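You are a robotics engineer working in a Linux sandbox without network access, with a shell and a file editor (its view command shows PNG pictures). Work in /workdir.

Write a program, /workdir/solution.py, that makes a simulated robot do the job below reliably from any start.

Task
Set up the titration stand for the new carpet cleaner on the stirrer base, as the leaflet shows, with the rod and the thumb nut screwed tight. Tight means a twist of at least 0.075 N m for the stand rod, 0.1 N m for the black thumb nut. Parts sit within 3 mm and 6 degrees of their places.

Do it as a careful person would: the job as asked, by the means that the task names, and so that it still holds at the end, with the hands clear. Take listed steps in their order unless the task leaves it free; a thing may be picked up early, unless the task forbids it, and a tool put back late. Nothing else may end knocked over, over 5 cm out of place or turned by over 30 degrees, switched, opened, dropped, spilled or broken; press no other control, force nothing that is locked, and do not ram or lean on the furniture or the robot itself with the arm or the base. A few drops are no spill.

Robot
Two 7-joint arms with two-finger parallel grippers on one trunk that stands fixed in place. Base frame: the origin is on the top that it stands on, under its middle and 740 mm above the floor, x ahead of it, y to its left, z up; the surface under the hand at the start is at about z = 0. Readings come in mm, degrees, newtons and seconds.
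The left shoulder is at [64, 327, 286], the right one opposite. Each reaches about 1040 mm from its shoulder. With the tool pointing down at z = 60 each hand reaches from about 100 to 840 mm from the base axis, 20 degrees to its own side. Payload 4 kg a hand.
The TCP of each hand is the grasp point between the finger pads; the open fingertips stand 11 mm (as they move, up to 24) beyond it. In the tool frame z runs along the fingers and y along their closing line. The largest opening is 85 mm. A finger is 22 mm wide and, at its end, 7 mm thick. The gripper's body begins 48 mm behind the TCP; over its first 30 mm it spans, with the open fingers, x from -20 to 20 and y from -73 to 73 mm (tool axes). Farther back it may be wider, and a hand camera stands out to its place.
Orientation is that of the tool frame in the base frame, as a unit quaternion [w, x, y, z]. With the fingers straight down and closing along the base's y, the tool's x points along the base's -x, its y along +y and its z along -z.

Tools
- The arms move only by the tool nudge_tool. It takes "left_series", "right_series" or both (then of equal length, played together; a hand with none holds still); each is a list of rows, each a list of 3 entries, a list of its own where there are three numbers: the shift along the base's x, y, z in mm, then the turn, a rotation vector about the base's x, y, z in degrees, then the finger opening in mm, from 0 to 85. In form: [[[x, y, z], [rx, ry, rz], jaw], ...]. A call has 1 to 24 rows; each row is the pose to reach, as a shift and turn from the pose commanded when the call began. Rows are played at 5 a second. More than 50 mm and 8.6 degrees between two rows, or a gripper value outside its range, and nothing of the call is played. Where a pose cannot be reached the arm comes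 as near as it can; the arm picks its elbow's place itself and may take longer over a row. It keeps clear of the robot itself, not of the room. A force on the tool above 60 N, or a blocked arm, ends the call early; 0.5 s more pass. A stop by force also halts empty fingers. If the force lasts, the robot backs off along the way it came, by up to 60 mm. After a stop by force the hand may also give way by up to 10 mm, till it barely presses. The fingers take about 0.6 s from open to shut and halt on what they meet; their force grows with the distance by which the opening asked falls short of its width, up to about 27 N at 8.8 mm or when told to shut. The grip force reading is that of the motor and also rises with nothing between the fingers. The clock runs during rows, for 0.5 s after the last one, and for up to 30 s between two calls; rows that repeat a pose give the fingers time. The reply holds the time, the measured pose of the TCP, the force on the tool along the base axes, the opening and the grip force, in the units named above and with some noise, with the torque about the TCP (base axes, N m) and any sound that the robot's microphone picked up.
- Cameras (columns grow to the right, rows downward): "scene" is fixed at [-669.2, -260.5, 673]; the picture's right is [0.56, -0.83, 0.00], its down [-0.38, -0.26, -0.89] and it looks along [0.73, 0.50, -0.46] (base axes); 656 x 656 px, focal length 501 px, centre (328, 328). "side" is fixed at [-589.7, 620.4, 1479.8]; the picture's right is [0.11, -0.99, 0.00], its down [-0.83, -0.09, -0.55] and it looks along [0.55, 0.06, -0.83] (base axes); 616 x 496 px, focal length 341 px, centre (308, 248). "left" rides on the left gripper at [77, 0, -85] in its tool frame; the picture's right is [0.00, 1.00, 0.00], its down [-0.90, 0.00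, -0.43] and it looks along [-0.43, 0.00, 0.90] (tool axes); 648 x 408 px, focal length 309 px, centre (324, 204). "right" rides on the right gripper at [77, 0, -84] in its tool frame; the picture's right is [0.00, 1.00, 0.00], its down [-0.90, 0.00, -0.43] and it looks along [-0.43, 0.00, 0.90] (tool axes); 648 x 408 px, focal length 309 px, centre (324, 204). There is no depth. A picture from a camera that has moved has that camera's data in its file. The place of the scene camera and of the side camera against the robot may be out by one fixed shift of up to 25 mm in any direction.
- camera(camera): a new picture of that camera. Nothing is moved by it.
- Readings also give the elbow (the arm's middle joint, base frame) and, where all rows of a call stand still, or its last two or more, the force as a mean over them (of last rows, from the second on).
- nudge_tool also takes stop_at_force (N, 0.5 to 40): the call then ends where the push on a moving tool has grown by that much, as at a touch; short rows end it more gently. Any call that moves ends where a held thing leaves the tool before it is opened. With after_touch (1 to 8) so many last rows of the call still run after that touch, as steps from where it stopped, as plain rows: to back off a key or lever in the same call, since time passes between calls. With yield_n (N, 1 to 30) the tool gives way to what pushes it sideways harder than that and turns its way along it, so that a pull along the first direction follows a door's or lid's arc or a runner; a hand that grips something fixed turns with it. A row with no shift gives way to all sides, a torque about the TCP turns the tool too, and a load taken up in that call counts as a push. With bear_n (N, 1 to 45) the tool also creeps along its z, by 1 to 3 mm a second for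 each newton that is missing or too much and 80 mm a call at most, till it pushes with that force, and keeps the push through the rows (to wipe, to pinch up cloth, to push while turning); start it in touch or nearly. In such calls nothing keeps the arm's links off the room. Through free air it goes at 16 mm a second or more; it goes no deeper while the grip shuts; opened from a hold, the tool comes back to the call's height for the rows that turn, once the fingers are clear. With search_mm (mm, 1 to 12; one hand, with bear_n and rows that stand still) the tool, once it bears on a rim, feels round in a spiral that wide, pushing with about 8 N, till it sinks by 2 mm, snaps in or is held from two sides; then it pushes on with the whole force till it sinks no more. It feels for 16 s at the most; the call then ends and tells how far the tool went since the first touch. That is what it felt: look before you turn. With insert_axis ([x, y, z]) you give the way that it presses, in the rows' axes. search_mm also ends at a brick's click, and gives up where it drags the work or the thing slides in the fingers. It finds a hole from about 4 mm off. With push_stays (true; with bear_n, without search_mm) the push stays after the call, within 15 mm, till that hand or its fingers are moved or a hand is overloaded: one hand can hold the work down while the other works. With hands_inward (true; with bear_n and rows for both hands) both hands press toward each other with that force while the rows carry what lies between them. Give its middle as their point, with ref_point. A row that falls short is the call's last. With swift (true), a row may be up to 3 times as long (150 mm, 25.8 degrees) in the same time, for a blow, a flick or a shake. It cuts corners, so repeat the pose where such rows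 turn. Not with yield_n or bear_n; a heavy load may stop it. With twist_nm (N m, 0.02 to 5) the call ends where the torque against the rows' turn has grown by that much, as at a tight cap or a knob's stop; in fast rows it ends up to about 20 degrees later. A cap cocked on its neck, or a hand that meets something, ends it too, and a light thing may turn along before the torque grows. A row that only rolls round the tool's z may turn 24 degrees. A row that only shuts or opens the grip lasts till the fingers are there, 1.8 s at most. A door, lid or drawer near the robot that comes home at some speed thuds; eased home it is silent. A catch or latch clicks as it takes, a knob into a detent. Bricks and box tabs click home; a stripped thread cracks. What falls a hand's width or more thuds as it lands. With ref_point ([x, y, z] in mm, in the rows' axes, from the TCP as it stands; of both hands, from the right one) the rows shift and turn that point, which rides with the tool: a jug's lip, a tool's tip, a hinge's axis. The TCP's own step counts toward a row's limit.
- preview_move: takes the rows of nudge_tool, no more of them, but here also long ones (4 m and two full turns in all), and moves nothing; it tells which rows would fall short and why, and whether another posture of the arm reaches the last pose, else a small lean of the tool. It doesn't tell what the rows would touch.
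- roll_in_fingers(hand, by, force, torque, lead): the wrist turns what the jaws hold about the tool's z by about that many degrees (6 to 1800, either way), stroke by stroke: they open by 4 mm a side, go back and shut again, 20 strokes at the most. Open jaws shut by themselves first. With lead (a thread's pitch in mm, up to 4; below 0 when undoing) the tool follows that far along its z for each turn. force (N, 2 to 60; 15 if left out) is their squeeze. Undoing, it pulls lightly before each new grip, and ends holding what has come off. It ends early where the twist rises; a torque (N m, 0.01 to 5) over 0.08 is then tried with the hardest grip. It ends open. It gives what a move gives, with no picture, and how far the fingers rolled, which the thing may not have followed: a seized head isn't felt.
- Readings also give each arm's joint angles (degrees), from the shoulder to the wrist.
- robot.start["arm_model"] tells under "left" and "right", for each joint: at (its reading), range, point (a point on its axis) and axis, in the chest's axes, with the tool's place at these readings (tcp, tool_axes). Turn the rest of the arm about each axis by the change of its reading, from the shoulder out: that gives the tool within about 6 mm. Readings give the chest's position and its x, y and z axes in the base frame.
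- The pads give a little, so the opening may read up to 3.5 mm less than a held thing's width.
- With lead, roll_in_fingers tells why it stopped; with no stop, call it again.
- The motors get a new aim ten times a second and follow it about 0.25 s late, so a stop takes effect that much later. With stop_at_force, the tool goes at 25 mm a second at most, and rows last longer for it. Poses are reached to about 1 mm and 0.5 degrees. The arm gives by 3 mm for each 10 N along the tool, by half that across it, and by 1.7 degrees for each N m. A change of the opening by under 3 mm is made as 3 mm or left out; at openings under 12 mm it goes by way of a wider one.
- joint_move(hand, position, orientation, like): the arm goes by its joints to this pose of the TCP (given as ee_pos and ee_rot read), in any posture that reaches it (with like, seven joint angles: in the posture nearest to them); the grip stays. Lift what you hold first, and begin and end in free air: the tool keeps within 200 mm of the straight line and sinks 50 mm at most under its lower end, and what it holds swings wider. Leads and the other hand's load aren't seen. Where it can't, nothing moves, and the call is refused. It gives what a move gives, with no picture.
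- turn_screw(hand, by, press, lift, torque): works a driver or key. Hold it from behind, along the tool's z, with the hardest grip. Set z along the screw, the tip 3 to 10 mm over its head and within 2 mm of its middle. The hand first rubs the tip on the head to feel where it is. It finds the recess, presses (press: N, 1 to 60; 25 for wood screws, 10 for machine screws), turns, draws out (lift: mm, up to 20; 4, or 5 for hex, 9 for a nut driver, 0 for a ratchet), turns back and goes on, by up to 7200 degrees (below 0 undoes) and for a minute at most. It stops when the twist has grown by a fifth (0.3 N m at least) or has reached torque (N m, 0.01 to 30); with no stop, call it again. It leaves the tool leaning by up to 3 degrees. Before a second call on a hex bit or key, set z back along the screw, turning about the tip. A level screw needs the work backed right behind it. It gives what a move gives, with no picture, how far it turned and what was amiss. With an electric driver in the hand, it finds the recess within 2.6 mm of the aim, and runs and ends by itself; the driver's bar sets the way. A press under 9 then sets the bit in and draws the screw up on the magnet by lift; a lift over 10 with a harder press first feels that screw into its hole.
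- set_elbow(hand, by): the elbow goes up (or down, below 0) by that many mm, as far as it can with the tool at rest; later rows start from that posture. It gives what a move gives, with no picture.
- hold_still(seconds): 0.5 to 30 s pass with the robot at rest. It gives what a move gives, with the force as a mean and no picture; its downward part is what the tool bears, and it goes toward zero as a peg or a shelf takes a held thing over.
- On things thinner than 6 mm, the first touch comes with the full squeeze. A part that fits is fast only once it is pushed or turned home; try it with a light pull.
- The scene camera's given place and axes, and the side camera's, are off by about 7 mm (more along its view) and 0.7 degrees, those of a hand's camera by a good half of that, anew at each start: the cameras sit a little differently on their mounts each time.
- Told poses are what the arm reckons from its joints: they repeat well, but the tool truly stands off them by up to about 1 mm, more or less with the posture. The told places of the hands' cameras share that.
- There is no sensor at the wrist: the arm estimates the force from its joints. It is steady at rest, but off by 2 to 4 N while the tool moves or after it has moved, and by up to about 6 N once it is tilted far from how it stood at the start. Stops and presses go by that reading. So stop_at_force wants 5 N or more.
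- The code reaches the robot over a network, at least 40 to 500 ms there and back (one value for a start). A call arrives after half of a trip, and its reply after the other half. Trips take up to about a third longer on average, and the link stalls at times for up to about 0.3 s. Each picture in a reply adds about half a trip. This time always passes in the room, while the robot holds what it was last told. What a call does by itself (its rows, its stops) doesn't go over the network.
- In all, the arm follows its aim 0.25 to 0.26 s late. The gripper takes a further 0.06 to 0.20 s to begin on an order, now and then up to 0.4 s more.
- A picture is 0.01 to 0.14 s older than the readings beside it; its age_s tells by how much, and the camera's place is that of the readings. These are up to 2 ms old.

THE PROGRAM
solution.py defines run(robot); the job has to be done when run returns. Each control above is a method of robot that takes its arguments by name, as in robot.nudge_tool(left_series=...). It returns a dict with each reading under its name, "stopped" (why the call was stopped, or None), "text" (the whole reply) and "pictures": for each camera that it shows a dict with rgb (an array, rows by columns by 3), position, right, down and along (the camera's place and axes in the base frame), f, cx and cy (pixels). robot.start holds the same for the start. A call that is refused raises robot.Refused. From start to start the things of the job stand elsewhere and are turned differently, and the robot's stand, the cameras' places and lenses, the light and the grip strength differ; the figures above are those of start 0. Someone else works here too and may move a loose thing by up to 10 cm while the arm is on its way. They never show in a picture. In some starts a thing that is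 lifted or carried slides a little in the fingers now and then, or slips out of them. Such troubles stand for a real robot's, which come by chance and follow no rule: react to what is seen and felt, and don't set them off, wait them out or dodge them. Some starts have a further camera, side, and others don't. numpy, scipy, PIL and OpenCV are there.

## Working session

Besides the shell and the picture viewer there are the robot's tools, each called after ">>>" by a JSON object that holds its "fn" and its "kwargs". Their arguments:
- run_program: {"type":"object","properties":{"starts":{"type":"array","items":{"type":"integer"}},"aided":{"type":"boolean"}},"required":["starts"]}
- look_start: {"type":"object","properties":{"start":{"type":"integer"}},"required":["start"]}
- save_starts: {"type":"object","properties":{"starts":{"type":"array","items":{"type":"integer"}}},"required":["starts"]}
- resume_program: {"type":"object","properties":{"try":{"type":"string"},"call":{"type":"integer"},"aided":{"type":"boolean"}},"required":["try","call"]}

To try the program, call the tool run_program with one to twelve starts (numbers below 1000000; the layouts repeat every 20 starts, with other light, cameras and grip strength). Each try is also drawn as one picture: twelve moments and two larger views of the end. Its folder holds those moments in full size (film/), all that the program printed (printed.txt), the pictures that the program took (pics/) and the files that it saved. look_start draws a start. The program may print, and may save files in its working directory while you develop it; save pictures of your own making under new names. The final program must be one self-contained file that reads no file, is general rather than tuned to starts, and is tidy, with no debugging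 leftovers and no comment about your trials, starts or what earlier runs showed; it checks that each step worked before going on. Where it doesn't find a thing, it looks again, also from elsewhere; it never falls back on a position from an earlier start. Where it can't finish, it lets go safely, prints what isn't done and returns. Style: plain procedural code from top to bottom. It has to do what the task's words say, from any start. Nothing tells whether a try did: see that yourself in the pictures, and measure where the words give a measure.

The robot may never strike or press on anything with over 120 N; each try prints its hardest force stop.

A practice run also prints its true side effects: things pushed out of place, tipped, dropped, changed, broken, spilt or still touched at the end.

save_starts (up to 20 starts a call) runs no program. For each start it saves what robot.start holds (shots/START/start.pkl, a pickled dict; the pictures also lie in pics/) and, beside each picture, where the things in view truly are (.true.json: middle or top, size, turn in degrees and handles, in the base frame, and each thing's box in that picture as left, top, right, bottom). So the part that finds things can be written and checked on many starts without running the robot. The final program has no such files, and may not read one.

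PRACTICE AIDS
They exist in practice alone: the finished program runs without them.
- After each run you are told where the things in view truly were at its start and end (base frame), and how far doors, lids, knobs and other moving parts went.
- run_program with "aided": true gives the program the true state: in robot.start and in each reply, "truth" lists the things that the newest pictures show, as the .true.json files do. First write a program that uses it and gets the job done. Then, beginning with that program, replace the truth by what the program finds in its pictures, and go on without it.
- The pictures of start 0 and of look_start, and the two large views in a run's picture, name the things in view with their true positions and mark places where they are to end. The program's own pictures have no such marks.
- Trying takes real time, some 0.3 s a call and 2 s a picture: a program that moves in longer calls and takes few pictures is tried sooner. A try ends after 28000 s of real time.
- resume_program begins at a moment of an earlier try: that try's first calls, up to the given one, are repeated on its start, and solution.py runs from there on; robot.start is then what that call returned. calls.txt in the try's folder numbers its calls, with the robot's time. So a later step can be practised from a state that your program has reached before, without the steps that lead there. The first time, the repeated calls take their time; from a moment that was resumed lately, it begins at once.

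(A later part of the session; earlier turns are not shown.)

View /workdir/dev/m.png

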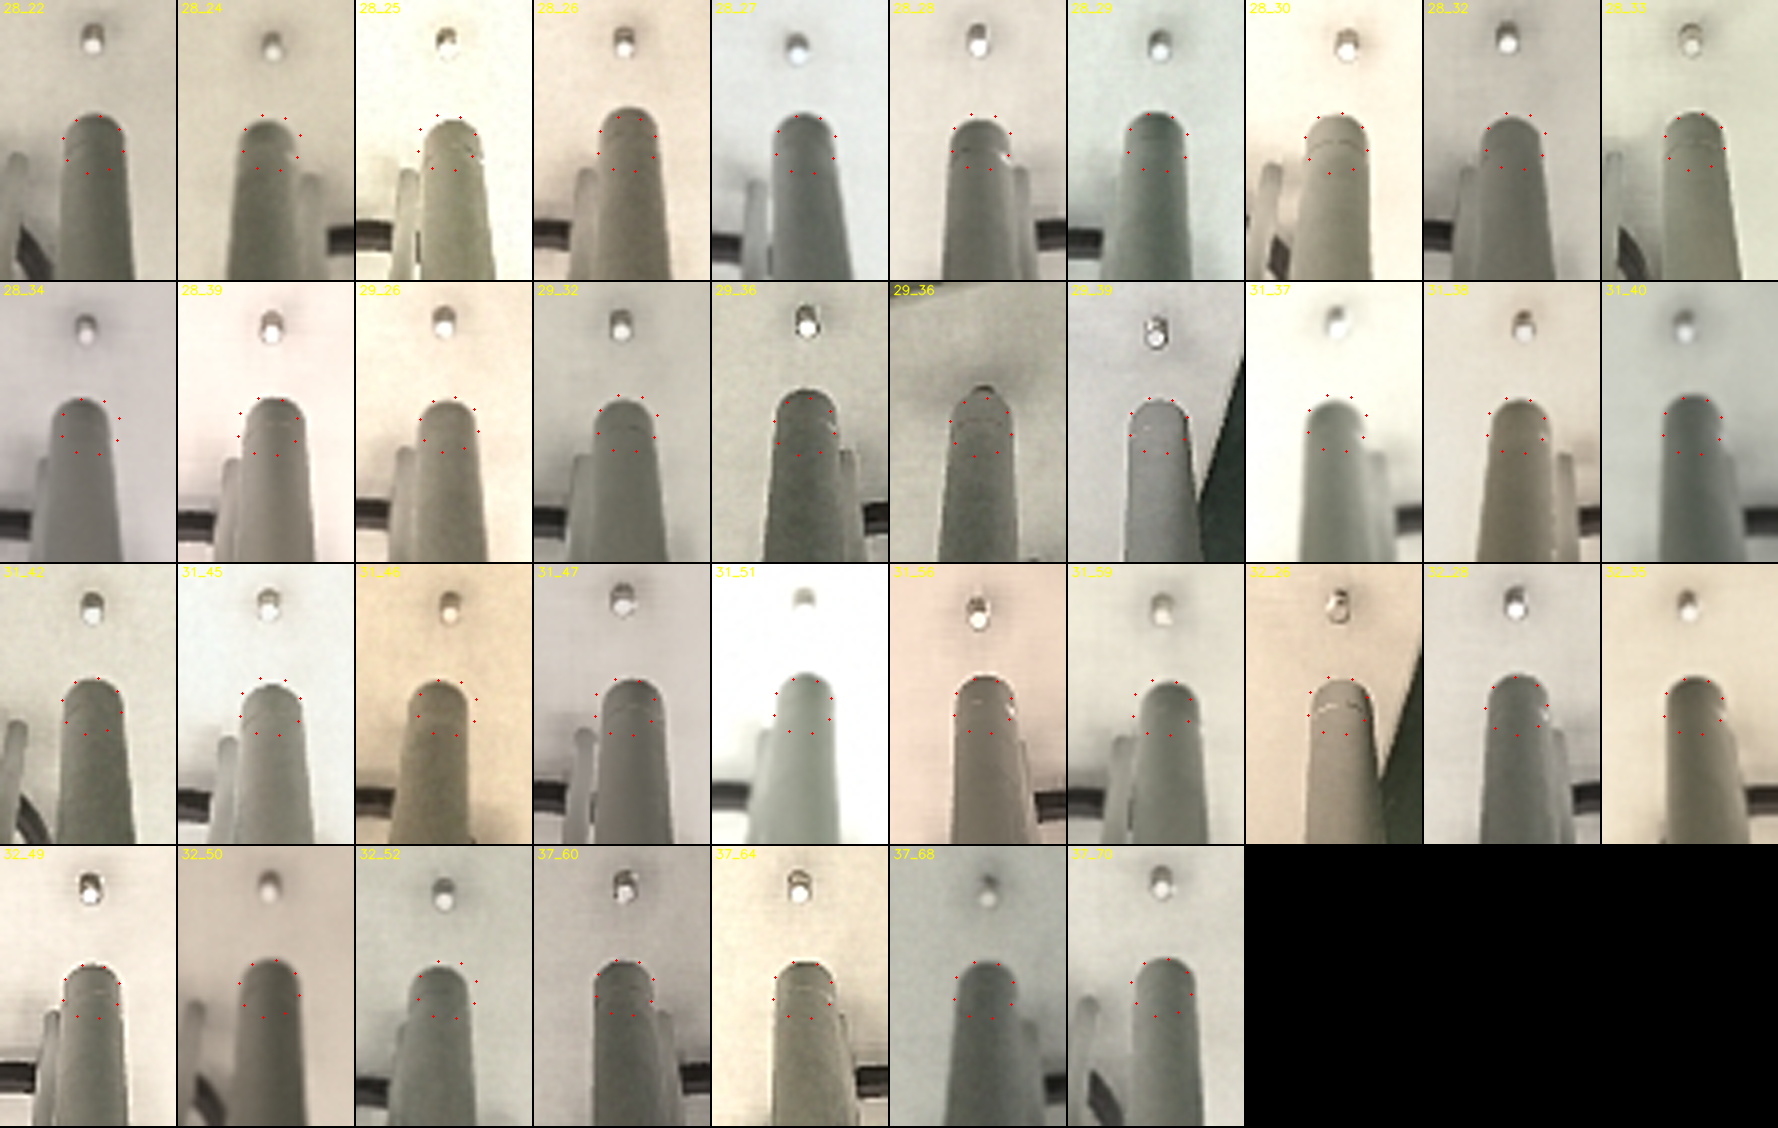

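```bash
cd /workdir; sh dev/build.sh final; cmp solution.py dev/final_036.py && echo same; wc -l dev/src/*; cat dev/src/10_shapes.py dev/src/20_kit.py
```

```text
1747 /workdir/solution.py
same
  136 dev/src/10_shapes.py
  115 dev/src/20_kit.py
  124 dev/src/30_body.py
  207 dev/src/40_move.py
  119 dev/src/50_plan.py
  123 dev/src/55_looks.py
  164 dev/src/60_sight.py
  111 dev/src/65_search.py
  209 dev/src/70_survey.py
  184 dev/src/80_job.py
   49 dev/src/82_screw.py
  120 dev/src/84_bar.py
  109 dev/src/86_run.py
   25 dev/src/90_dev.py
 1795 total
"""Set up the titration stand on the stirrer base, as the leaflet shows.

Lengths are in mm, angles in degrees, poses are 4 x 4 matrices in the robot's base frame.
A thing's own frame has its origin under its middle, with z up. The stand's frame has x to
the right and y to the back, as seen from the front of the stirrer base.
"""
import heapq

import cv2
import numpy as np
from scipy.spatial.transform import Rotation

HANDS = ("left", "right")
UP = np.array([0.0, 0.0, 1.0])


class Trouble(Exception):
    """A step did not work out."""


# ---------------------------------------------------------------- poses and solids

def turn(axis, angle):
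    """Pose (or poses) turned about axis 0, 1 or 2."""
    a = np.radians(angle)
    pose = np.zeros(np.shape(a) + (4, 4)) + np.eye(4)
    i, j = (axis + 1) % 3, (axis + 2) % 3
    pose[..., i, i] = pose[..., j, j] = np.cos(a)
    pose[..., j, i] = np.sin(a)
    pose[..., i, j] = -np.sin(a)
    return pose


def at(x=0.0, y=0.0, z=0.0, yaw=0.0):
    pose = turn(2, yaw)
    pose[:3, 3] = x, y, z
    return pose


def offset(change):
    """The pose for a shift and a rotation vector."""
    pose = at(*change[:3])
    pose[:3, :3] = cv2.Rodrigues(np.radians(np.array(change[3:6], float)))[0]
    return pose


def raised(pose, height):
    return at(z=height) @ pose


def apply(pose, points):
    return np.asarray(points, float) @ np.swapaxes(pose[..., :3, :3], -1, -2) + (
        pose[:3, 3] if pose.ndim == 2 else pose[..., None, :3, 3])


def heading(pose):
    return np.degrees(np.arctan2(pose[1, 0], pose[0, 0]))


def is_lying(pose):
    return bool(pose[2, 2] < 0.7)


def wrapped(angles):
    return (angles + 180) % 360 - 180


def step_between(start, end):
    """The shift and the rotation vector that lead from one pose to another."""
    return end[:3, 3] - start[:3, 3], Rotation.from_matrix(end[:3, :3] @ start[:3, :3].T).as_rotvec(degrees=True)


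def apart(one, another):
    """The distance and the angle between two poses."""
    return np.linalg.norm(step_between(one, another), axis=1)


def unit(vectors):
    return vectors / (np.linalg.norm(vectors, axis=-1, keepdims=True) + 1e-9)


def box(width, depth, bottom, top, x=0.0, y=0.0, corner=0.0, wall=0.0):
    """A solid: its centre's pose, half sizes, corner radius and, for a tube, wall thickness."""
    return at(x, y, (bottom + top) / 2), np.array([width, depth, top - bottom]) / 2, corner, wall


def cylinder(radius, bottom, top, x=0.0, y=0.0, wall=0.0):
    return box(2 * radius, 2 * radius, bottom, top, x, y, radius, wall)


def link(start, end, radius):
    """A cylinder between two points."""
    start, end = np.asarray(start, float), np.asarray(end, float)
    pose = at(*start)
    pose[:3, :3] = Rotation.align_vectors([unit(end - start)], [UP])[0].as_matrix()
    return placed(pose, [cylinder(radius, 0, np.linalg.norm(end - start))])[0]


def placed(pose, solids):
    return [(pose @ solid[0],) + solid[1:] for solid in solids]


def distance(points, solids, limit=100.0):
    """Signed distance from each point to the nearest solid, up to the limit."""
    flat = points.reshape(-1, 3)
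    nearest = np.full(len(flat), limit)
    low, high = flat.min(0) - limit, flat.max(0) + limit
    for pose, half, corner, wall in solids:
        reach = np.abs(pose[:3, :3]) @ half
        if np.any(pose[:3, 3] + reach < low) or np.any(pose[:3, 3] - reach > high):
            continue
        x, y, z = np.abs(pose[:3, :3].T @ (flat - pose[:3, 3]).T) - (half - [corner, corner, 0])[:, None]
        side = np.sqrt(np.maximum(x, 0) ** 2 + np.maximum(y, 0) ** 2) + np.minimum(np.maximum(x, y), 0) - corner
        if wall:
            side = np.abs(side + wall / 2) - wall / 2
        outside = np.sqrt(np.maximum(side, 0) ** 2 + np.maximum(z, 0) ** 2)
        np.minimum(nearest, outside + np.minimum(np.maximum(side, z), 0), out=nearest)
    return nearest.reshape(points.shape[:-1])


def clearance(poses, balls, solids):
    """Least gap between the solids and the balls (x, y, z, radius), for each pose of the balls."""
    return (distance(apply(poses, balls[:, :3]), solids) - balls[:, 3]).min(-1)


def balls_of(solids):
    """Balls that roughly fill the solids."""
    balls = []
    for pose, half, _, _ in solids:
        radius = min(half.min(), 12.0)
        steps = [np.linspace(radius - h, h - radius, int(np.ceil((h - radius) / max(radius, 6))) + 1) for h in half]
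        centres = apply(pose, np.stack(np.meshgrid(*steps), -1).reshape(-1, 3))
        balls.append(np.c_[centres, np.full(len(centres), radius)])
    return np.vstack(balls)


# ---------------------------------------------------------------- the kit

ROD_Y, RING_Y, BURETTE_Y = 70.35, -19.9, -1.7
CUP_X, CUP_Y = 58.0, -62.9
DECK = 45.0
RACK_TOP = 94.0
ROOM_BEHIND = 400.0
THREAD = 6.0        # how far over its seat a screwed part stands before it is turned

STAND = [box(160, 190, 0, DECK),
         cylinder(35, DECK, DECK + 13, y=RING_Y, wall=5),
         cylinder(17.1, DECK, DECK + 17, CUP_X, CUP_Y, wall=3),
         cylinder(17.1, DECK, DECK + 17, -CUP_X, CUP_Y, wall=3),
         cylinder(3, DECK, 151, y=29.1),
         cylinder(3, DECK, DECK + 13, y=ROD_Y),
         box(26, 14, 8, 36, 50, -102)]
RACK = [box(260, 40, 0, RACK_TOP), box(260, 60, 0, 6)]
LEAFLET = [box(420, 193, 0, 6, y=96.5)] + placed(turn(0, -27.0), [box(420, 120, 0, 297, y=60)])
# In the stand's frame: the wall behind it, and the corner beyond the rack, where other things are kept.
BOUNDS = [box(4000, 400, 0, 2000, y=ROOM_BEHIND + 200), box(400, 200, 0, 190, x=660, y=ROOM_BEHIND - 100)]
VIAL = dict(solids=[cylinder(12.5, 1, 46.7), cylinder(11.5, 52.7, 66)],
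            width=25, grips=[(0, 48)], lying=[(25, 46), (25, 10)], same=(0,))

# For each part, in the leaflet's order:
#   solids; width between the fingers; grips, as (y, z) in the part, the best first;
#   lying: the grips for when it has fallen over, as (width, z);
#   closing: the directions in which the fingers may close, if not any;
#   seat: its place on the stand; on: the part that carries it, if not the stand itself;
#   same: the turns about its z that leave it looking the same, if not any;
#   slot: its place in the rack; torque: how hard it is screwed down.
PARTS = {
    "stand rod": dict(
        solids=[cylinder(6, 0, 157), cylinder(3, 157, 182)],
        width=12, grips=[(0, 137)], lying=[(12, 105), (12, 145), (12, 60), (12, 12)],
        seat=at(0, ROD_Y, DECK), slot=at(-100, 0, 6), torque=0.11),
    "long red spacer": dict(
        solids=[cylinder(11.9, 0, 81.3)],
        width=23.5, grips=[(0, 68)], lying=[(23.5, 68), (23.5, 40), (23.5, 8)],
        seat=at(0, ROD_Y, DECK)),
    "beaker": dict(
        solids=[cylinder(30, 0, 81, wall=2)],
        width=60, grips=[(0, 70)], lying=[(60, 65), (60, 40), (60, 12)],
        closing=np.array([0, 1, 2, 5, 6, 7, 8, 9, 12, 13]) * 360 / 14,
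        seat=at(0, RING_Y, DECK), same=(0,)),
    "stir bar": dict(
        solids=[box(29, 8, 0, 8, corner=4)],
        width=8, grips=[(0, 4)], closing=(0, 180),
        seat=at(0, RING_Y, DECK + 4), same=(0, 180)),
    "electrode head": dict(
        solids=[box(58.2, 135.3, 0, 20.3)],
        width=58, grips=[(26, 10), (12, 10), (0, 10), (-15, 10)], closing=(90, 270),
        seat=at(0, 18.75, 126), same=(0,)),
    "temperature probe": dict(
        solids=[cylinder(2, 0, 82), cylinder(6.7, 82, 120.5), cylinder(3.6, 120.5, 128.7)],
        width=14, grips=[(0, 108)], lying=[(14, 106), (14, 118), (14, 86)],
        seat=at(15.6, -28.8, 66), on="electrode head", slot=at(100, 0, 14)),
    "pH electrode": dict(
        solids=[cylinder(6, 0, 85), cylinder(8.6, 85, 123), cylinder(4.8, 123, 134)],
        width=17.6, grips=[(0, 112)], lying=[(17.6, 110), (17.6, 121), (12, 65), (12, 20)],
        seat=at(-14.3, -28.3, 62), on="electrode head", slot=at(50, 0, 10)),
    "short black spacer": dict(
        solids=[cylinder(11.9, 0, 49)],
        width=23.5, grips=[(0, 36)], lying=[(23.5, 36), (23.5, 8)],
        seat=at(0, ROD_Y, 146)),
    "burette": dict(
        solids=[cylinder(3, 0, 37), cylinder(7.4, 37, 55), cylinder(10.1, 77.7, 84.6), box(3.9, 12, 40, 49, y=12.3),
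                cylinder(5.9, 55, 164)],
        width=12, grips=[(0, 146)], lying=[(12, 105), (12, 130), (12, 157), (12, 66)],
        seat=at(0, BURETTE_Y, 110), on="electrode head", same=(0,), slot=at(-50, 0, 58)),
    "burette arm": dict(
        solids=[box(30, 102, 0, 12)],
        width=30, grips=[(0, 6), (14, 6), (-14, 6), (28, 6), (-28, 6)], closing=(90, 270),
        seat=at(0, 34.35, 195), on="electrode head", same=(0, 180)),
    "thumb nut": dict(
        solids=[cylinder(14.9, 0, 20.2)],
        width=29.5, grips=[(0, 18), (0, 25)], lying=[(29.5, 16)],
        seat=at(0, ROD_Y, 207), torque=0.14),
    "funnel": dict(
        solids=[cylinder(3, 0, 20), cylinder(11, 20, 39), cylinder(18.2, 38.6, 48.1)],
        width=36, grips=[(0, 44)], lying=[(36, 44)],
        seat=at(0, BURETTE_Y, 254), on="electrode head", slot=at(0, 0, 74)),
    "yellow vial": dict(**VIAL, seat=at(CUP_X, CUP_Y, DECK)),
    "green vial": dict(**VIAL, seat=at(-CUP_X, CUP_Y, DECK)),
}
VIALS = ["yellow vial", "green vial"]
IN_HEAD = ["temperature probe", "pH electrode", "burette"]
SHAPES = {"stand": STAND, "rack": RACK, "leaflet": LEAFLET, **{name: part["solids"] for name, part in PARTS.items()}}

# What the program knows at the moment.
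world = {}      # name -> pose of each thing that has been found and is not in a hand
seated = []     # the parts that are on the stand
lost = []       # the things that have to be looked for; their poses are only guesses
mishaps = []    # hand and tool pose of each grip that has gone wrong
state = {}      # the robot, its last readings, and for each hand its aim, jaw, load and calibration


def height_of(name):
    return max(pose[2, 3] + half[2] for pose, half, _, _ in SHAPES[name])


def middle_of(name):
    return apply(world[name], [0, 0, height_of(name) / 2])


def seat_of(name):
    carrier = PARTS[name].get("on")
    if carrier in seated:
        return world[carrier] @ np.linalg.inv(PARTS[carrier]["seat"]) @ PARTS[name]["seat"]
    return world["stand"] @ PARTS[name]["seat"]


def turned_like(name, pose, model):
    """Of the poses in which a part looks the same, the one that is turned most like the model."""
    yaw = heading(np.linalg.inv(pose) @ model)
    return pose @ turn(2, min(PARTS[name].get("same", [yaw]), key=lambda same: abs(wrapped(same - yaw))))
```

```bash
cd /workdir; cat dev/src/80_job.py dev/src/82_screw.py
```

```text
# ---------------------------------------------------------------- handling the parts

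# Sideways steps, on a sunflower spiral, that are tried in turn when a part catches on a rim.
PECKS = [0.3 * np.sqrt(i) * np.array([np.cos(2.4 * i), np.sin(2.4 * i)]) for i in range(60)]
# The parts whose outline, in one picture from the hand, also tells how far they have crept across the pads.
WELL_MARKED = ["long red spacer", "electrode head", "burette arm"]


def is_empty(hand):
    return opening_of(hand) < 4.5


def tool_to_place(hand, pose):
    """The tool's pose that brings the held part to a pose."""
    return pose @ np.linalg.inv(state[hand]["load"][1])


def check_hold(hand, lifted=True):
    """Check that the hand still has its part, and measure how far that has slid in the fingers. Gives the picture."""
    name, hold = state[hand]["load"]
    if is_empty(hand):
        raise Trouble(f"the {name} slipped out")
    view, grip = take_picture(hand), np.linalg.inv(hold)
    about = at(*grip[:3, 3], np.degrees(np.arctan2(-grip[0, 1], grip[1, 1])))
    freedom = (1.5 * (name in WELL_MARKED), 0.5, 3, 0, 0, 2) if lifted else (0, 2, 0, 0, 0, 2)
    best, pose = 0.35, view["tool"] @ hold
    for slid, reaches in [(0, NARROW)] + [(slid, WIDE) for slid in (0, 7, 14, 21) if lifted]:
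        fitted, support = fit(name, raised(view["tool"] @ hold, -slid), [view], freedom, reaches, about)
        if support > best + 0.07 * (reaches is WIDE) and name != "stir bar":
            best, pose = support, fitted
    note("    hold", name, "%.2f" % best, "op", opening_of(hand), (np.linalg.inv(view["tool"] @ hold @ about) @ pose @ about)[:3, 3], miss(name, pose))  # dev
    state[hand]["load"] = name, np.linalg.inv(view["tool"]) @ pose
    view["screens"] += placed(pose, SHAPES[name])
    return view


def pick(name, plan):
    """Come down over a part in stages, checking its place on the way; grip it and lift it clear."""
    hand = plan["hand"]
    note("plan", name, hand, "tilt", plan["tilt"], "cost %.1f" % plan["cost"], plan["point"], plan["opening"], np.array(plan["swivels"]))  # dev
    park(other(hand))
    state["grip"] = hand, world[name] @ plan["grip"]
    set_jaw(hand, plan["opening"], hold=0)
    travel(hand, raised(world[name] @ plan["grip"], plan["above"]), plan["swivels"][0])
    view = take_picture(hand)
    check_place(name, view)
    check_neighbours(name, view)
    slide(hand, raised(world[name] @ plan["grip"], plan["low"]))
    check_place(name, take_picture(hand))
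    grasp = world[name] @ plan["grip"]
    slide(hand, raised(grasp, plan["low"]))
    if slide(hand, grasp, step=10, force=10):
        lose(name)
    set_jaw(hand, 0.0, hold=2)
    if abs(opening_of(hand) - plan["width"] + 1) > 4:
        set_jaw(hand, plan["opening"])
        lose(name)
    state[hand]["origin"] = world.pop(name), plan
    state[hand]["load"] = name, np.linalg.inv(measured(hand)) @ state[hand]["origin"][0]
    if name in seated:
        seated.remove(name)
    check_hold(hand, lifted=False)
    slide(hand, raised(grasp, plan["lift"]), step=20)
    check_hold(hand)


def lower(hand, goal, slack):
    """Lower the held part to within the slack of its goal, feeling sideways where it catches on a rim."""
    centre, aside, level, tries = np.zeros(2), np.zeros(2), np.inf, 0
    while True:
        tool = tool_to_place(hand, at(*aside) @ goal)
        slide(hand, raised(tool, state[hand]["aim"][2, 3] - tool[2, 3]), hold=2)
        lag = (tool - measured(hand))[:2, 3]
        slide(hand, at(*lag, -3) @ tool, step=2, force=7)
        short = measured(hand)[2, 3] - tool[2, 3]
        note("    down %.1f" % short, aside, "lag", lag, measured(hand)[:2, 3] - tool[:2, 3], state["readings"][hand + "_ft_force"], str(state["readings"]["stopped"])[:60])  # dev
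        if is_empty(hand):
            raise Trouble(f"the {state[hand]['load'][0]} slipped out")
        if short < slack:
            return
        rise(hand, 4)
        if short < level - 4:
            centre, level, tries = aside, short, 0
            check_hold(hand)
        if tries == len(PECKS):
            raise Trouble(f"the {state[hand]['load'][0]} does not go down")
        aside, tries = centre + PECKS[tries], tries + 1


def straighten_head(hand, name):
    """The head has some play, and a part that goes into it can push it round: draw it back by that part."""
    for _ in range(4):
        seen = check_stand(check_hold(hand, lifted=False))
        askew = heading(np.linalg.inv(world["stand"]) @ world["electrode head"])
        note("  head", seen, "%.2f" % askew, state["readings"][hand + "_ft_force"])  # dev
        shift = np.radians(askew) * (PARTS[name]["seat"][1, 3] - ROD_Y) * world["stand"][:3, 0]
        if not seen or abs(askew) < 0.45 or slide(hand, at(*shift) @ state[hand]["aim"], step=1, hold=1, force=8):
            return


def let_go(hand, pose, height):
    """Open the fingers and rise, leaving the part at this pose."""
    name = state[hand]["load"][0]
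    for spare in (-3, 0.2, 4) if name == "stir bar" else (8,):
        set_jaw(hand, state[hand]["origin"][1]["width"] + spare)
    state[hand]["load"], world[name] = None, pose
    rise(hand, height)


def confirm_seat(hand, name):
    """Check from where the hand is that a part stands where it was put, and measure it."""
    freedom = (0.5, 0.5, 3, 0, 0, 0) if "torque" in PARTS[name] else (3, 3, 0, 0, 0, 4)
    if not recognise(name, world[name], [take_picture(hand)], freedom):
        lose(name)


def check_twist(name):
    """A round part can twist in the fingers: see from all round where its tap or label points."""
    views = look_round(middle_of(name), 240, 58, 4)
    if views and recognise(name, world[name], views, (1, 1, 0, 0, 0, 0)):
        world[name] = turned_to_mark(name, world[name], views)
        recognise(name, world[name], views, (1, 1, 0, 0, 0, 8))
    note("  twist", name, len(views), "%.1f" % heading(np.linalg.inv(seat_of(name)) @ world[name]), miss(name, world[name]))  # dev


def put(name, plan, place=None):
    """Carry the held part to a resting place or, with none, to its seat."""
    hand, drop = plan["hand"], BAR_DROP if name == "stir bar" and place is None else 0.0
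    thread = THREAD if "torque" in PARTS[name] and place is None else 0.0

    def goal():
        return (seat_of(name) if place is None else place) @ turn(2, plan["turn"])

    def over_goal(height):
        return raised(tool_to_place(hand, goal()), drop + height)

    travel(hand, over_goal(plan["hover"]), plan["swivels"][1])
    view = check_hold(hand)
    if place is None:
        check_stand(view)
    slide(hand, over_goal(plan["hover"]))
    if not drop:
        lower(hand, goal(), 4.5 if name in ("electrode head", "burette arm") else 10.5)
    elif slide(hand, over_goal(0), step=10, force=8):
        raise Trouble("the fingers met the beaker")
    if name in IN_HEAD and place is None:
        straighten_head(hand, name)
    let_go(hand, raised(goal(), thread), plan["hover"])
    note("SEAT", name, miss(name, world[name]))  # dev
    if drop:
        look_into_beaker(hand)
    else:
        confirm_seat(hand, name)


def put_back(hand):
    """Set what the hand holds down where it came from or, failing that, on a free place."""
    name, (origin, plan) = state[hand]["load"][0], state[hand]["origin"]
    for goal in [origin] + [on_table(name, at(*(place - origin)[:3, 3]) @ origin) for place in free_places(name)[:3]]:
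        try:
            over = raised(tool_to_place(hand, goal), plan["lift"] + 15)
            travel(hand, over, plan["swivels"][0] if goal is origin else None)
            lower(hand, goal, 25)
            let_go(hand, goal, plan["lift"])
            return
        except Trouble:
            if not state[hand]["load"] or is_empty(hand):
                raise
            draw_up(hand)
    raise Trouble(f"the {name} could not be set down")


def draw_up(hand):
    """Raise a hand until it is clear of the table and of the things on it, as far as the arm allows."""
    column, solids = state[hand]["aim"], obstacles()[len(TRUNK):] + TABLE
    while clearance(column, hand_balls(hand), solids) < 30 and column[2, 3] < 420:
        column = raised(column, 10)
    if column[2, 3] > state[hand]["aim"][2, 3]:
        try:
            slide(hand, column, step=10, force=20)
        except Trouble as trouble:
            print(f"Rising: {trouble}.")


# ---------------------------------------------------------------- screwing

STROKE = 150.0      # how far the wrist rolls at a time


def plan_screwing(name, opening):
    """The hand, and the grip on the seated part from which its wrist rolls most freely."""
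    width, point, rolls = PARTS[name]["width"], PARTS[name]["grips"][0], np.arange(0.0, STROKE + 1, 15)
    grips = seat_of(name) @ np.array([[grip_on(width, point, yaw - roll, 0.0) for roll in rolls] for yaw in YAWS])
    costs, choices = stroke_costs(grips, width, opening, 70, obstacles(without=[name]), [])[0], []
    for hand in HANDS:
        smooth = np.abs(np.diff(postures(hand, grips)[:, :, 0, 6], axis=1)).max(-1) < 30
        total = np.where(smooth, costs[hand].mean(-1) + costs[hand].max(-1), np.inf)
        choices.append((total.min(), hand, total.argmin()))
    cost, hand, best = min(choices)
    note("screw", name, hand, cost)  # dev
    if not np.isfinite(cost):
        raise Trouble(f"no hand can turn the {name}")
    return hand, grips[best, 0]


def screw(name):
    """Turn a part that stands on its thread down until it is tight."""
    opening, level = PARTS[name]["width"] + 10, seat_of(name)[2, 3]
    hand, grip = plan_screwing(name, opening)
    park(other(hand))
    state["grip"] = hand, grip
    set_jaw(hand, opening, hold=0)
    travel(hand, raised(grip, 75), 0.0)
    confirm_seat(hand, name)
    for stroke in range(30):
        height = np.clip(world[name][2, 3] - level, -1.0, THREAD)
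        if slide(hand, raised(grip, height), opening, step=10, force=None if stroke else 10):
            raise Trouble(f"the fingers met something at the {name}")
        reply = state["robot"].roll_in_fingers(hand=hand, by=STROKE, force=15, torque=PARTS[name]["torque"], lead=1.0)
        state["readings"] = reply
        state[hand]["aim"] = measured(hand)
        world[name] = raised(world[name], -reply["fingers rolled"] / 360)
        if reply["stopped"]:
            break
    note("  screwed", name, "%.1f" % (world[name][2, 3] - level), stroke, reply["stopped"], reply["fingers rolled"], reply[hand + "_ft_torque"])  # dev
    rise(hand, 70)
    world[name] = seat_of(name)
    confirm_seat(hand, name)
    if "torque asked for" not in str(reply["stopped"]) or world[name][2, 3] > level + 3:
        raise Trouble(f"the {name} did not come tight on its seat")
    world[name] = seat_of(name)
```

```bash
cd /workdir; cat dev/src/84_bar.py dev/src/86_run.py dev/src/90_dev.py
```

```text
# ---------------------------------------------------------------- the stir bar in the beaker

PROBE = "temperature probe"
FLOOR_RADIUS = 24.5     # how far from the beaker's middle the probe's tip may go
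# Where the probe's tip can touch the bar, and the way that it pushes there, in the bar's frame.
PUSHES = [(np.array(point) * side, np.array(way) * side) for side in (1, -1) for point, way in
          [((along, -6, 0), (0, 1, 0)) for along in (-10, -5, 0, 5, 10)] + [((-16.5, 0, 0), (1, 0, 0))]]


def best_bar_pose(view, poses):
    """Of many poses, the one in which the bar is most evenly brighter than what is round it, and its score."""
    edge = np.vstack([spaced(LOOKS["stir bar"]["lines"][0], 1.5), [[15.2, 0, 4, 0, 1, 0], [-15.2, 0, 4, 0, -1, 0]] * 3])
    brightness, inward = np.log(view["image"].mean(-1) + 6), np.cross(UP, edge[:, 3:])
    inner, outer = (sample(brightness, project(view, apply(poses, edge[:, :3] + side * inward)))
                    for side in (0.8, -0.8))
    scores = np.tanh((inner - outer) / 0.08).mean(-1)
    return poses[scores.argmax()], scores.max()


def poses_round(pose, reach, pitch, swing, angle):
    """A grid of poses, shifted and turned from a pose."""
    steps = np.arange(-reach, reach + pitch / 2, pitch)
    shifts = np.array([at(x, y) for x in steps for y in steps])
    return (pose @ shifts[:, None] @ turn(2, np.arange(-swing, swing, angle))).reshape(-1, 4, 4)


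def shows_bar_in_beaker(view):
    """Whether a picture shows the stir bar on the beaker's floor; if so, note where."""
    seat = seat_of("stir bar")
    poses = poses_round(seat, 22, 1, 90, 6)
    inside = np.linalg.norm(apply(poses, row((-13, 13), 0, 0, 2)) - seat[:3, 3], axis=-1).max(-1) < FLOOR_RADIUS
    pose, score = best_bar_pose(view, poses_round(best_bar_pose(view, poses[inside])[0], 1, 0.25, 5, 0.5))
    note("  in beaker %.2f" % score, (np.linalg.inv(seat) @ pose)[:2, 3], "%.0f" % heading(np.linalg.inv(seat) @ pose), miss("stir bar", pose))  # dev
    if score > 0.65:
        world["stir bar"] = pose
    return score > 0.65


def look_into_beaker(hand):
    """Find the stir bar from straight over the beaker; where a reflection hides it, from a little aside."""
    aim = state[hand]["aim"]
    for aside in ((0, 0), (20, 0), (-10, 18), (-10, -18)):
        pose = at(*(seat_of("stir bar")[:3, 3] - apply(aim, CAMERA))[:2] + aside) @ aim
        while clearance(pose, hand_balls(hand), obstacles()) < 12:
            pose = raised(pose, 10)
        travel(hand, pose)
        view = check_hold(hand) if state[hand]["load"] else take_picture(hand)
        check_stand(view)
        if shows_bar_in_beaker(view):
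            return
    lose("stir bar")


def bar_error(bar):
    """How far the bar is off its seat: the distance and the angle."""
    bar = np.linalg.inv(seat_of("stir bar")) @ bar
    return np.linalg.norm(bar[:2, 3]), abs(wrapped(2 * heading(bar))) / 2


def bar_is_centred():
    off, askew = bar_error(world["stir bar"])
    return off < 1.9 and askew < 3.8


def best_push():
    """Start and end of the push that brings the bar nearest to its seat; an off-centre push also turns it.

    Where the bar lies at the wall, the tip comes down on its sloping flank and wedges it away.
    """
    bar, centre, best = world["stir bar"], seat_of("stir bar")[:3, 3], (np.inf, None, None)
    own_seat = apply(world["stand"], PARTS[PROBE]["seat"][:3, 3] * [1, 1, 0]) + centre * UP
    for point, way in PUSHES:
        gaps = [gap for gap in np.arange(3.5, -2.6, -1)
                if np.linalg.norm(apply(bar, point - way * gap) - centre) < FLOOR_RADIUS]
        lever = np.cross(point, way)[2]
        for length in np.arange(0.5, 8.1, 0.5) if gaps else []:
            ends = apply(bar, [point - way * gaps[0], point + way * length])
            share = length / (100 + lever ** 2)
            off, askew = bar_error(bar @ at(*(100 * share * way), np.degrees(lever * share)))
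            cost = np.hypot(off, askew / 3) + max(0.0, 1.5 - gaps[0])
            cost += 2 * (np.linalg.norm(ends - own_seat, axis=1).min() < 4)
            if cost < best[0]:
                best = cost, *ends
    note("  push", *[apply(np.linalg.inv(bar), p) for p in best[1:]], "%.1f" % best[0])  # dev
    return best[1:]


def centre_bar():
    """The fingers cannot reach the beaker's floor: where the bar has rolled aside, nudge it with the steel probe."""
    goal = raised(seat_of("stir bar"), 2.0)
    plan = None if bar_is_centred() else plan_move(PROBE, goal, None, "stir bar")
    if plan is None:
        return
    hand = plan["hand"]

    def tool_for(tip, height=0.0):
        return tool_to_place(hand, at(*(tip - goal[:3, 3])[:2], height) @ goal @ turn(2, plan["turn"]))

    pick(PROBE, plan)
    travel(hand, tool_for(goal[:3, 3], 105), plan["swivels"][1])
    look_into_beaker(hand)
    for _ in range(20):
        if bar_is_centred():
            break
        start, end = best_push()
        travel(hand, tool_for(start, 105), plan["swivels"][1])
        check_hold(hand)
        slide(hand, tool_for(start, 105))
        if slide(hand, tool_for(start), step=4, force=7):
            note("  touched %.1f" % (measured(hand)[2, 3] - tool_for(start)[2, 3]), state["readings"][hand + "_ft_force"])  # dev
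            rise(hand, 1.5)
        height = state[hand]["aim"][2, 3] - tool_for(start)[2, 3]
        if height < 4.5:
            slide(hand, tool_for(end, height), step=1.0, force=7)
            slide(hand, tool_for(end + unit(start - end), height))
        rise(hand, 105 - height)
        look_into_beaker(hand)
    put_back(hand)


# ---------------------------------------------------------------- the job

def note_drop(hand):
    """A part has left the fingers: it is thought to be back where it came from, on its seat, or under the hand."""
    name, hold = state[hand]["load"]
    under = at(*(measured(hand) @ hold)[:2, 3])
    places = [state[hand]["origin"][0], seat_of(name), under]
    world[name] = next(place for place in places if np.linalg.norm((place - under)[:2, 3]) < 20)
    state[hand]["load"] = None
    lost.append(name)


def free_hands():
    """Bring both hands up, and set down what they hold."""
    for hand in HANDS:
        if state[hand]["load"]:
            set_jaw(hand, 0.0, hold=2)
            if is_empty(hand):
                note_drop(hand)
        draw_up(hand)
        if state[hand]["load"]:
            put_back(hand)


def recover():
    """After trouble: free the hands, and find the things that went astray."""
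    free_hands()
    while lost:
        look_for(lost[0])
        lost.pop(0)


def is_on_seat(name):
    off = (np.linalg.inv(seat_of(name)) @ world[name])[:3, 3]
    if name == "stir bar":
        return np.linalg.norm(off) < FLOOR_RADIUS
    askew = apart(world[name], turned_like(name, seat_of(name), world[name]))[1]
    is_down = off[2] < 4 + THREAD * ("torque" in PARTS[name])
    return is_down and np.linalg.norm(off[:2]) < 3 and askew < (5 if name == "beaker" else 3.5)


def bring_to_seat(name):
    """Move a part to its seat or, where no grip allows that yet, make way for that move."""
    if name in VIALS and world[name][2, 3] < 3 and not look_closely(name):
        lose(name)
    plan = plan_to_seat(name)
    mover, plan, place = (name, plan, None) if plan else plan_making_way(name)
    pick(mover, plan)
    put(mover, plan, place)


def install(name):
    """Set up one part, starting over after any trouble."""
    troubled = False
    for attempt in range(12):
        try:
            state["grip"] = None
            if troubled:
                recover()
                troubled = False
            if not is_on_seat(name):
                bring_to_seat(name)
                if name in VIALS + ["burette"] and is_on_seat(name) and attempt < 5:
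                    check_twist(name)
            if is_on_seat(name):
                if name not in seated:
                    seated.append(name)
                if "torque" in PARTS[name]:
                    screw(name)
                if name == "stir bar":
                    centre_bar()
                return
        except (Trouble, state["robot"].Refused) as trouble:
            print(f"{name}: {trouble}")
            note("TROUBLE", name, trouble)  # dev
            troubled = True
            if state["grip"]:
                mishaps.append(state["grip"])
    raise Trouble(f"the {name} could not be set up")


def run(robot):
    for record in (world, seated, lost, mishaps):
        record.clear()
    state.update(robot=robot, readings=robot.start, clutter=285.0)
    for hand in HANDS:
        state[hand] = dict(jaw=85.0, load=None, mount=np.zeros(6), shift=np.zeros(3))
        state[hand]["aim"] = measured(hand)
    to_do = list(PARTS)
    try:
        survey()
        while to_do:
            install(to_do[0])
            to_do.pop(0)
    except (Trouble, robot.Refused) as trouble:
        print(f"Stopped: {trouble}.")
        note("STOPPED", trouble)  # dev
    if "stir bar" in seated and not bar_is_centred():
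        to_do.append("centring the stir bar")
    try:
        free_hands()
        for hand in HANDS if "stand" in world else []:
            park(hand)
    except (Trouble, robot.Refused) as trouble:
        to_do.append(f"drawing the hands back ({trouble})")
    report()  # dev
    print("Not done: " + ", ".join(to_do) + "." if to_do else "The titration stand is set up.")


# ---------------------------------------------------------------- development only
import pickle, sys, time
TRUE = {'titration beaker':'beaker','large stir bar':'stir bar','long red spacer':'long red spacer','short black spacer':'short black spacer','electrode head':'electrode head','plug-head pH electrode':'pH electrode','temperature probe':'temperature probe','short burette':'burette','burette arm':'burette arm','burette funnel':'funnel','green cleaner vial':'green vial','yellow cleaner vial':'yellow vial','stand rod':'stand rod','black thumb nut':'thumb nut','leaflet':'leaflet','titration stirrer base':'stand'}
np.set_printoptions(precision=1, suppress=True, linewidth=200)
SEEN = {}
def note(*a):
    with open('log.txt', 'a') as f: print('%6.1f' % state['readings']['time_s'], *a, file=f)
def keep(hand):
    r = state['last']
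    for t in r.get('truth') or []:
        if t['name'] in TRUE and 'centre' in t:
            n = TRUE[t['name']]
            SEEN[n] = at(t['centre'][0], t['centre'][1], t['foot_top_z'][0], t['yaw']) @ at(y={'stand': 6.5, 'burette': -4.5, 'leaflet': -96.5}.get(n, 0)), t['tilt']
    if 'stand' in SEEN: SEEN['rack'] = SEEN['stand'][0] @ at(250, 40), 0
    f = sys._getframe(2)
    m = dict(hand=hand, tag='%s:%s' % (f.f_code.co_name, f.f_locals.get('name', '')), caller=f.f_back.f_code.co_name, pic=r['pictures'][hand], truth=r.get('truth'), tool=at(*-state[hand]['shift']) @ measured(hand), opening=opening_of(hand), joints={h: joints_of(h) for h in HANDS}, load=state[hand]['load'], world=dict(world), seated=list(seated), t=state['readings']['time_s'], cal={h: (state[h]['mount'].copy(), state[h]['shift'].copy()) for h in HANDS})
    with open('meta.pkl', 'ab') as f: pickle.dump(m, f)
def miss(name, pose):
    if name not in SEEN: return ''
    return 'err %s yaw %.0f tilt %s' % (pose[:3, 3] - SEEN[name][0][:3, 3], wrapped(heading(pose) - heading(SEEN[name][0])), SEEN[name][1])
def report():
    note('END cpu %.0f' % time.process_time())
def EXP(): return False
```

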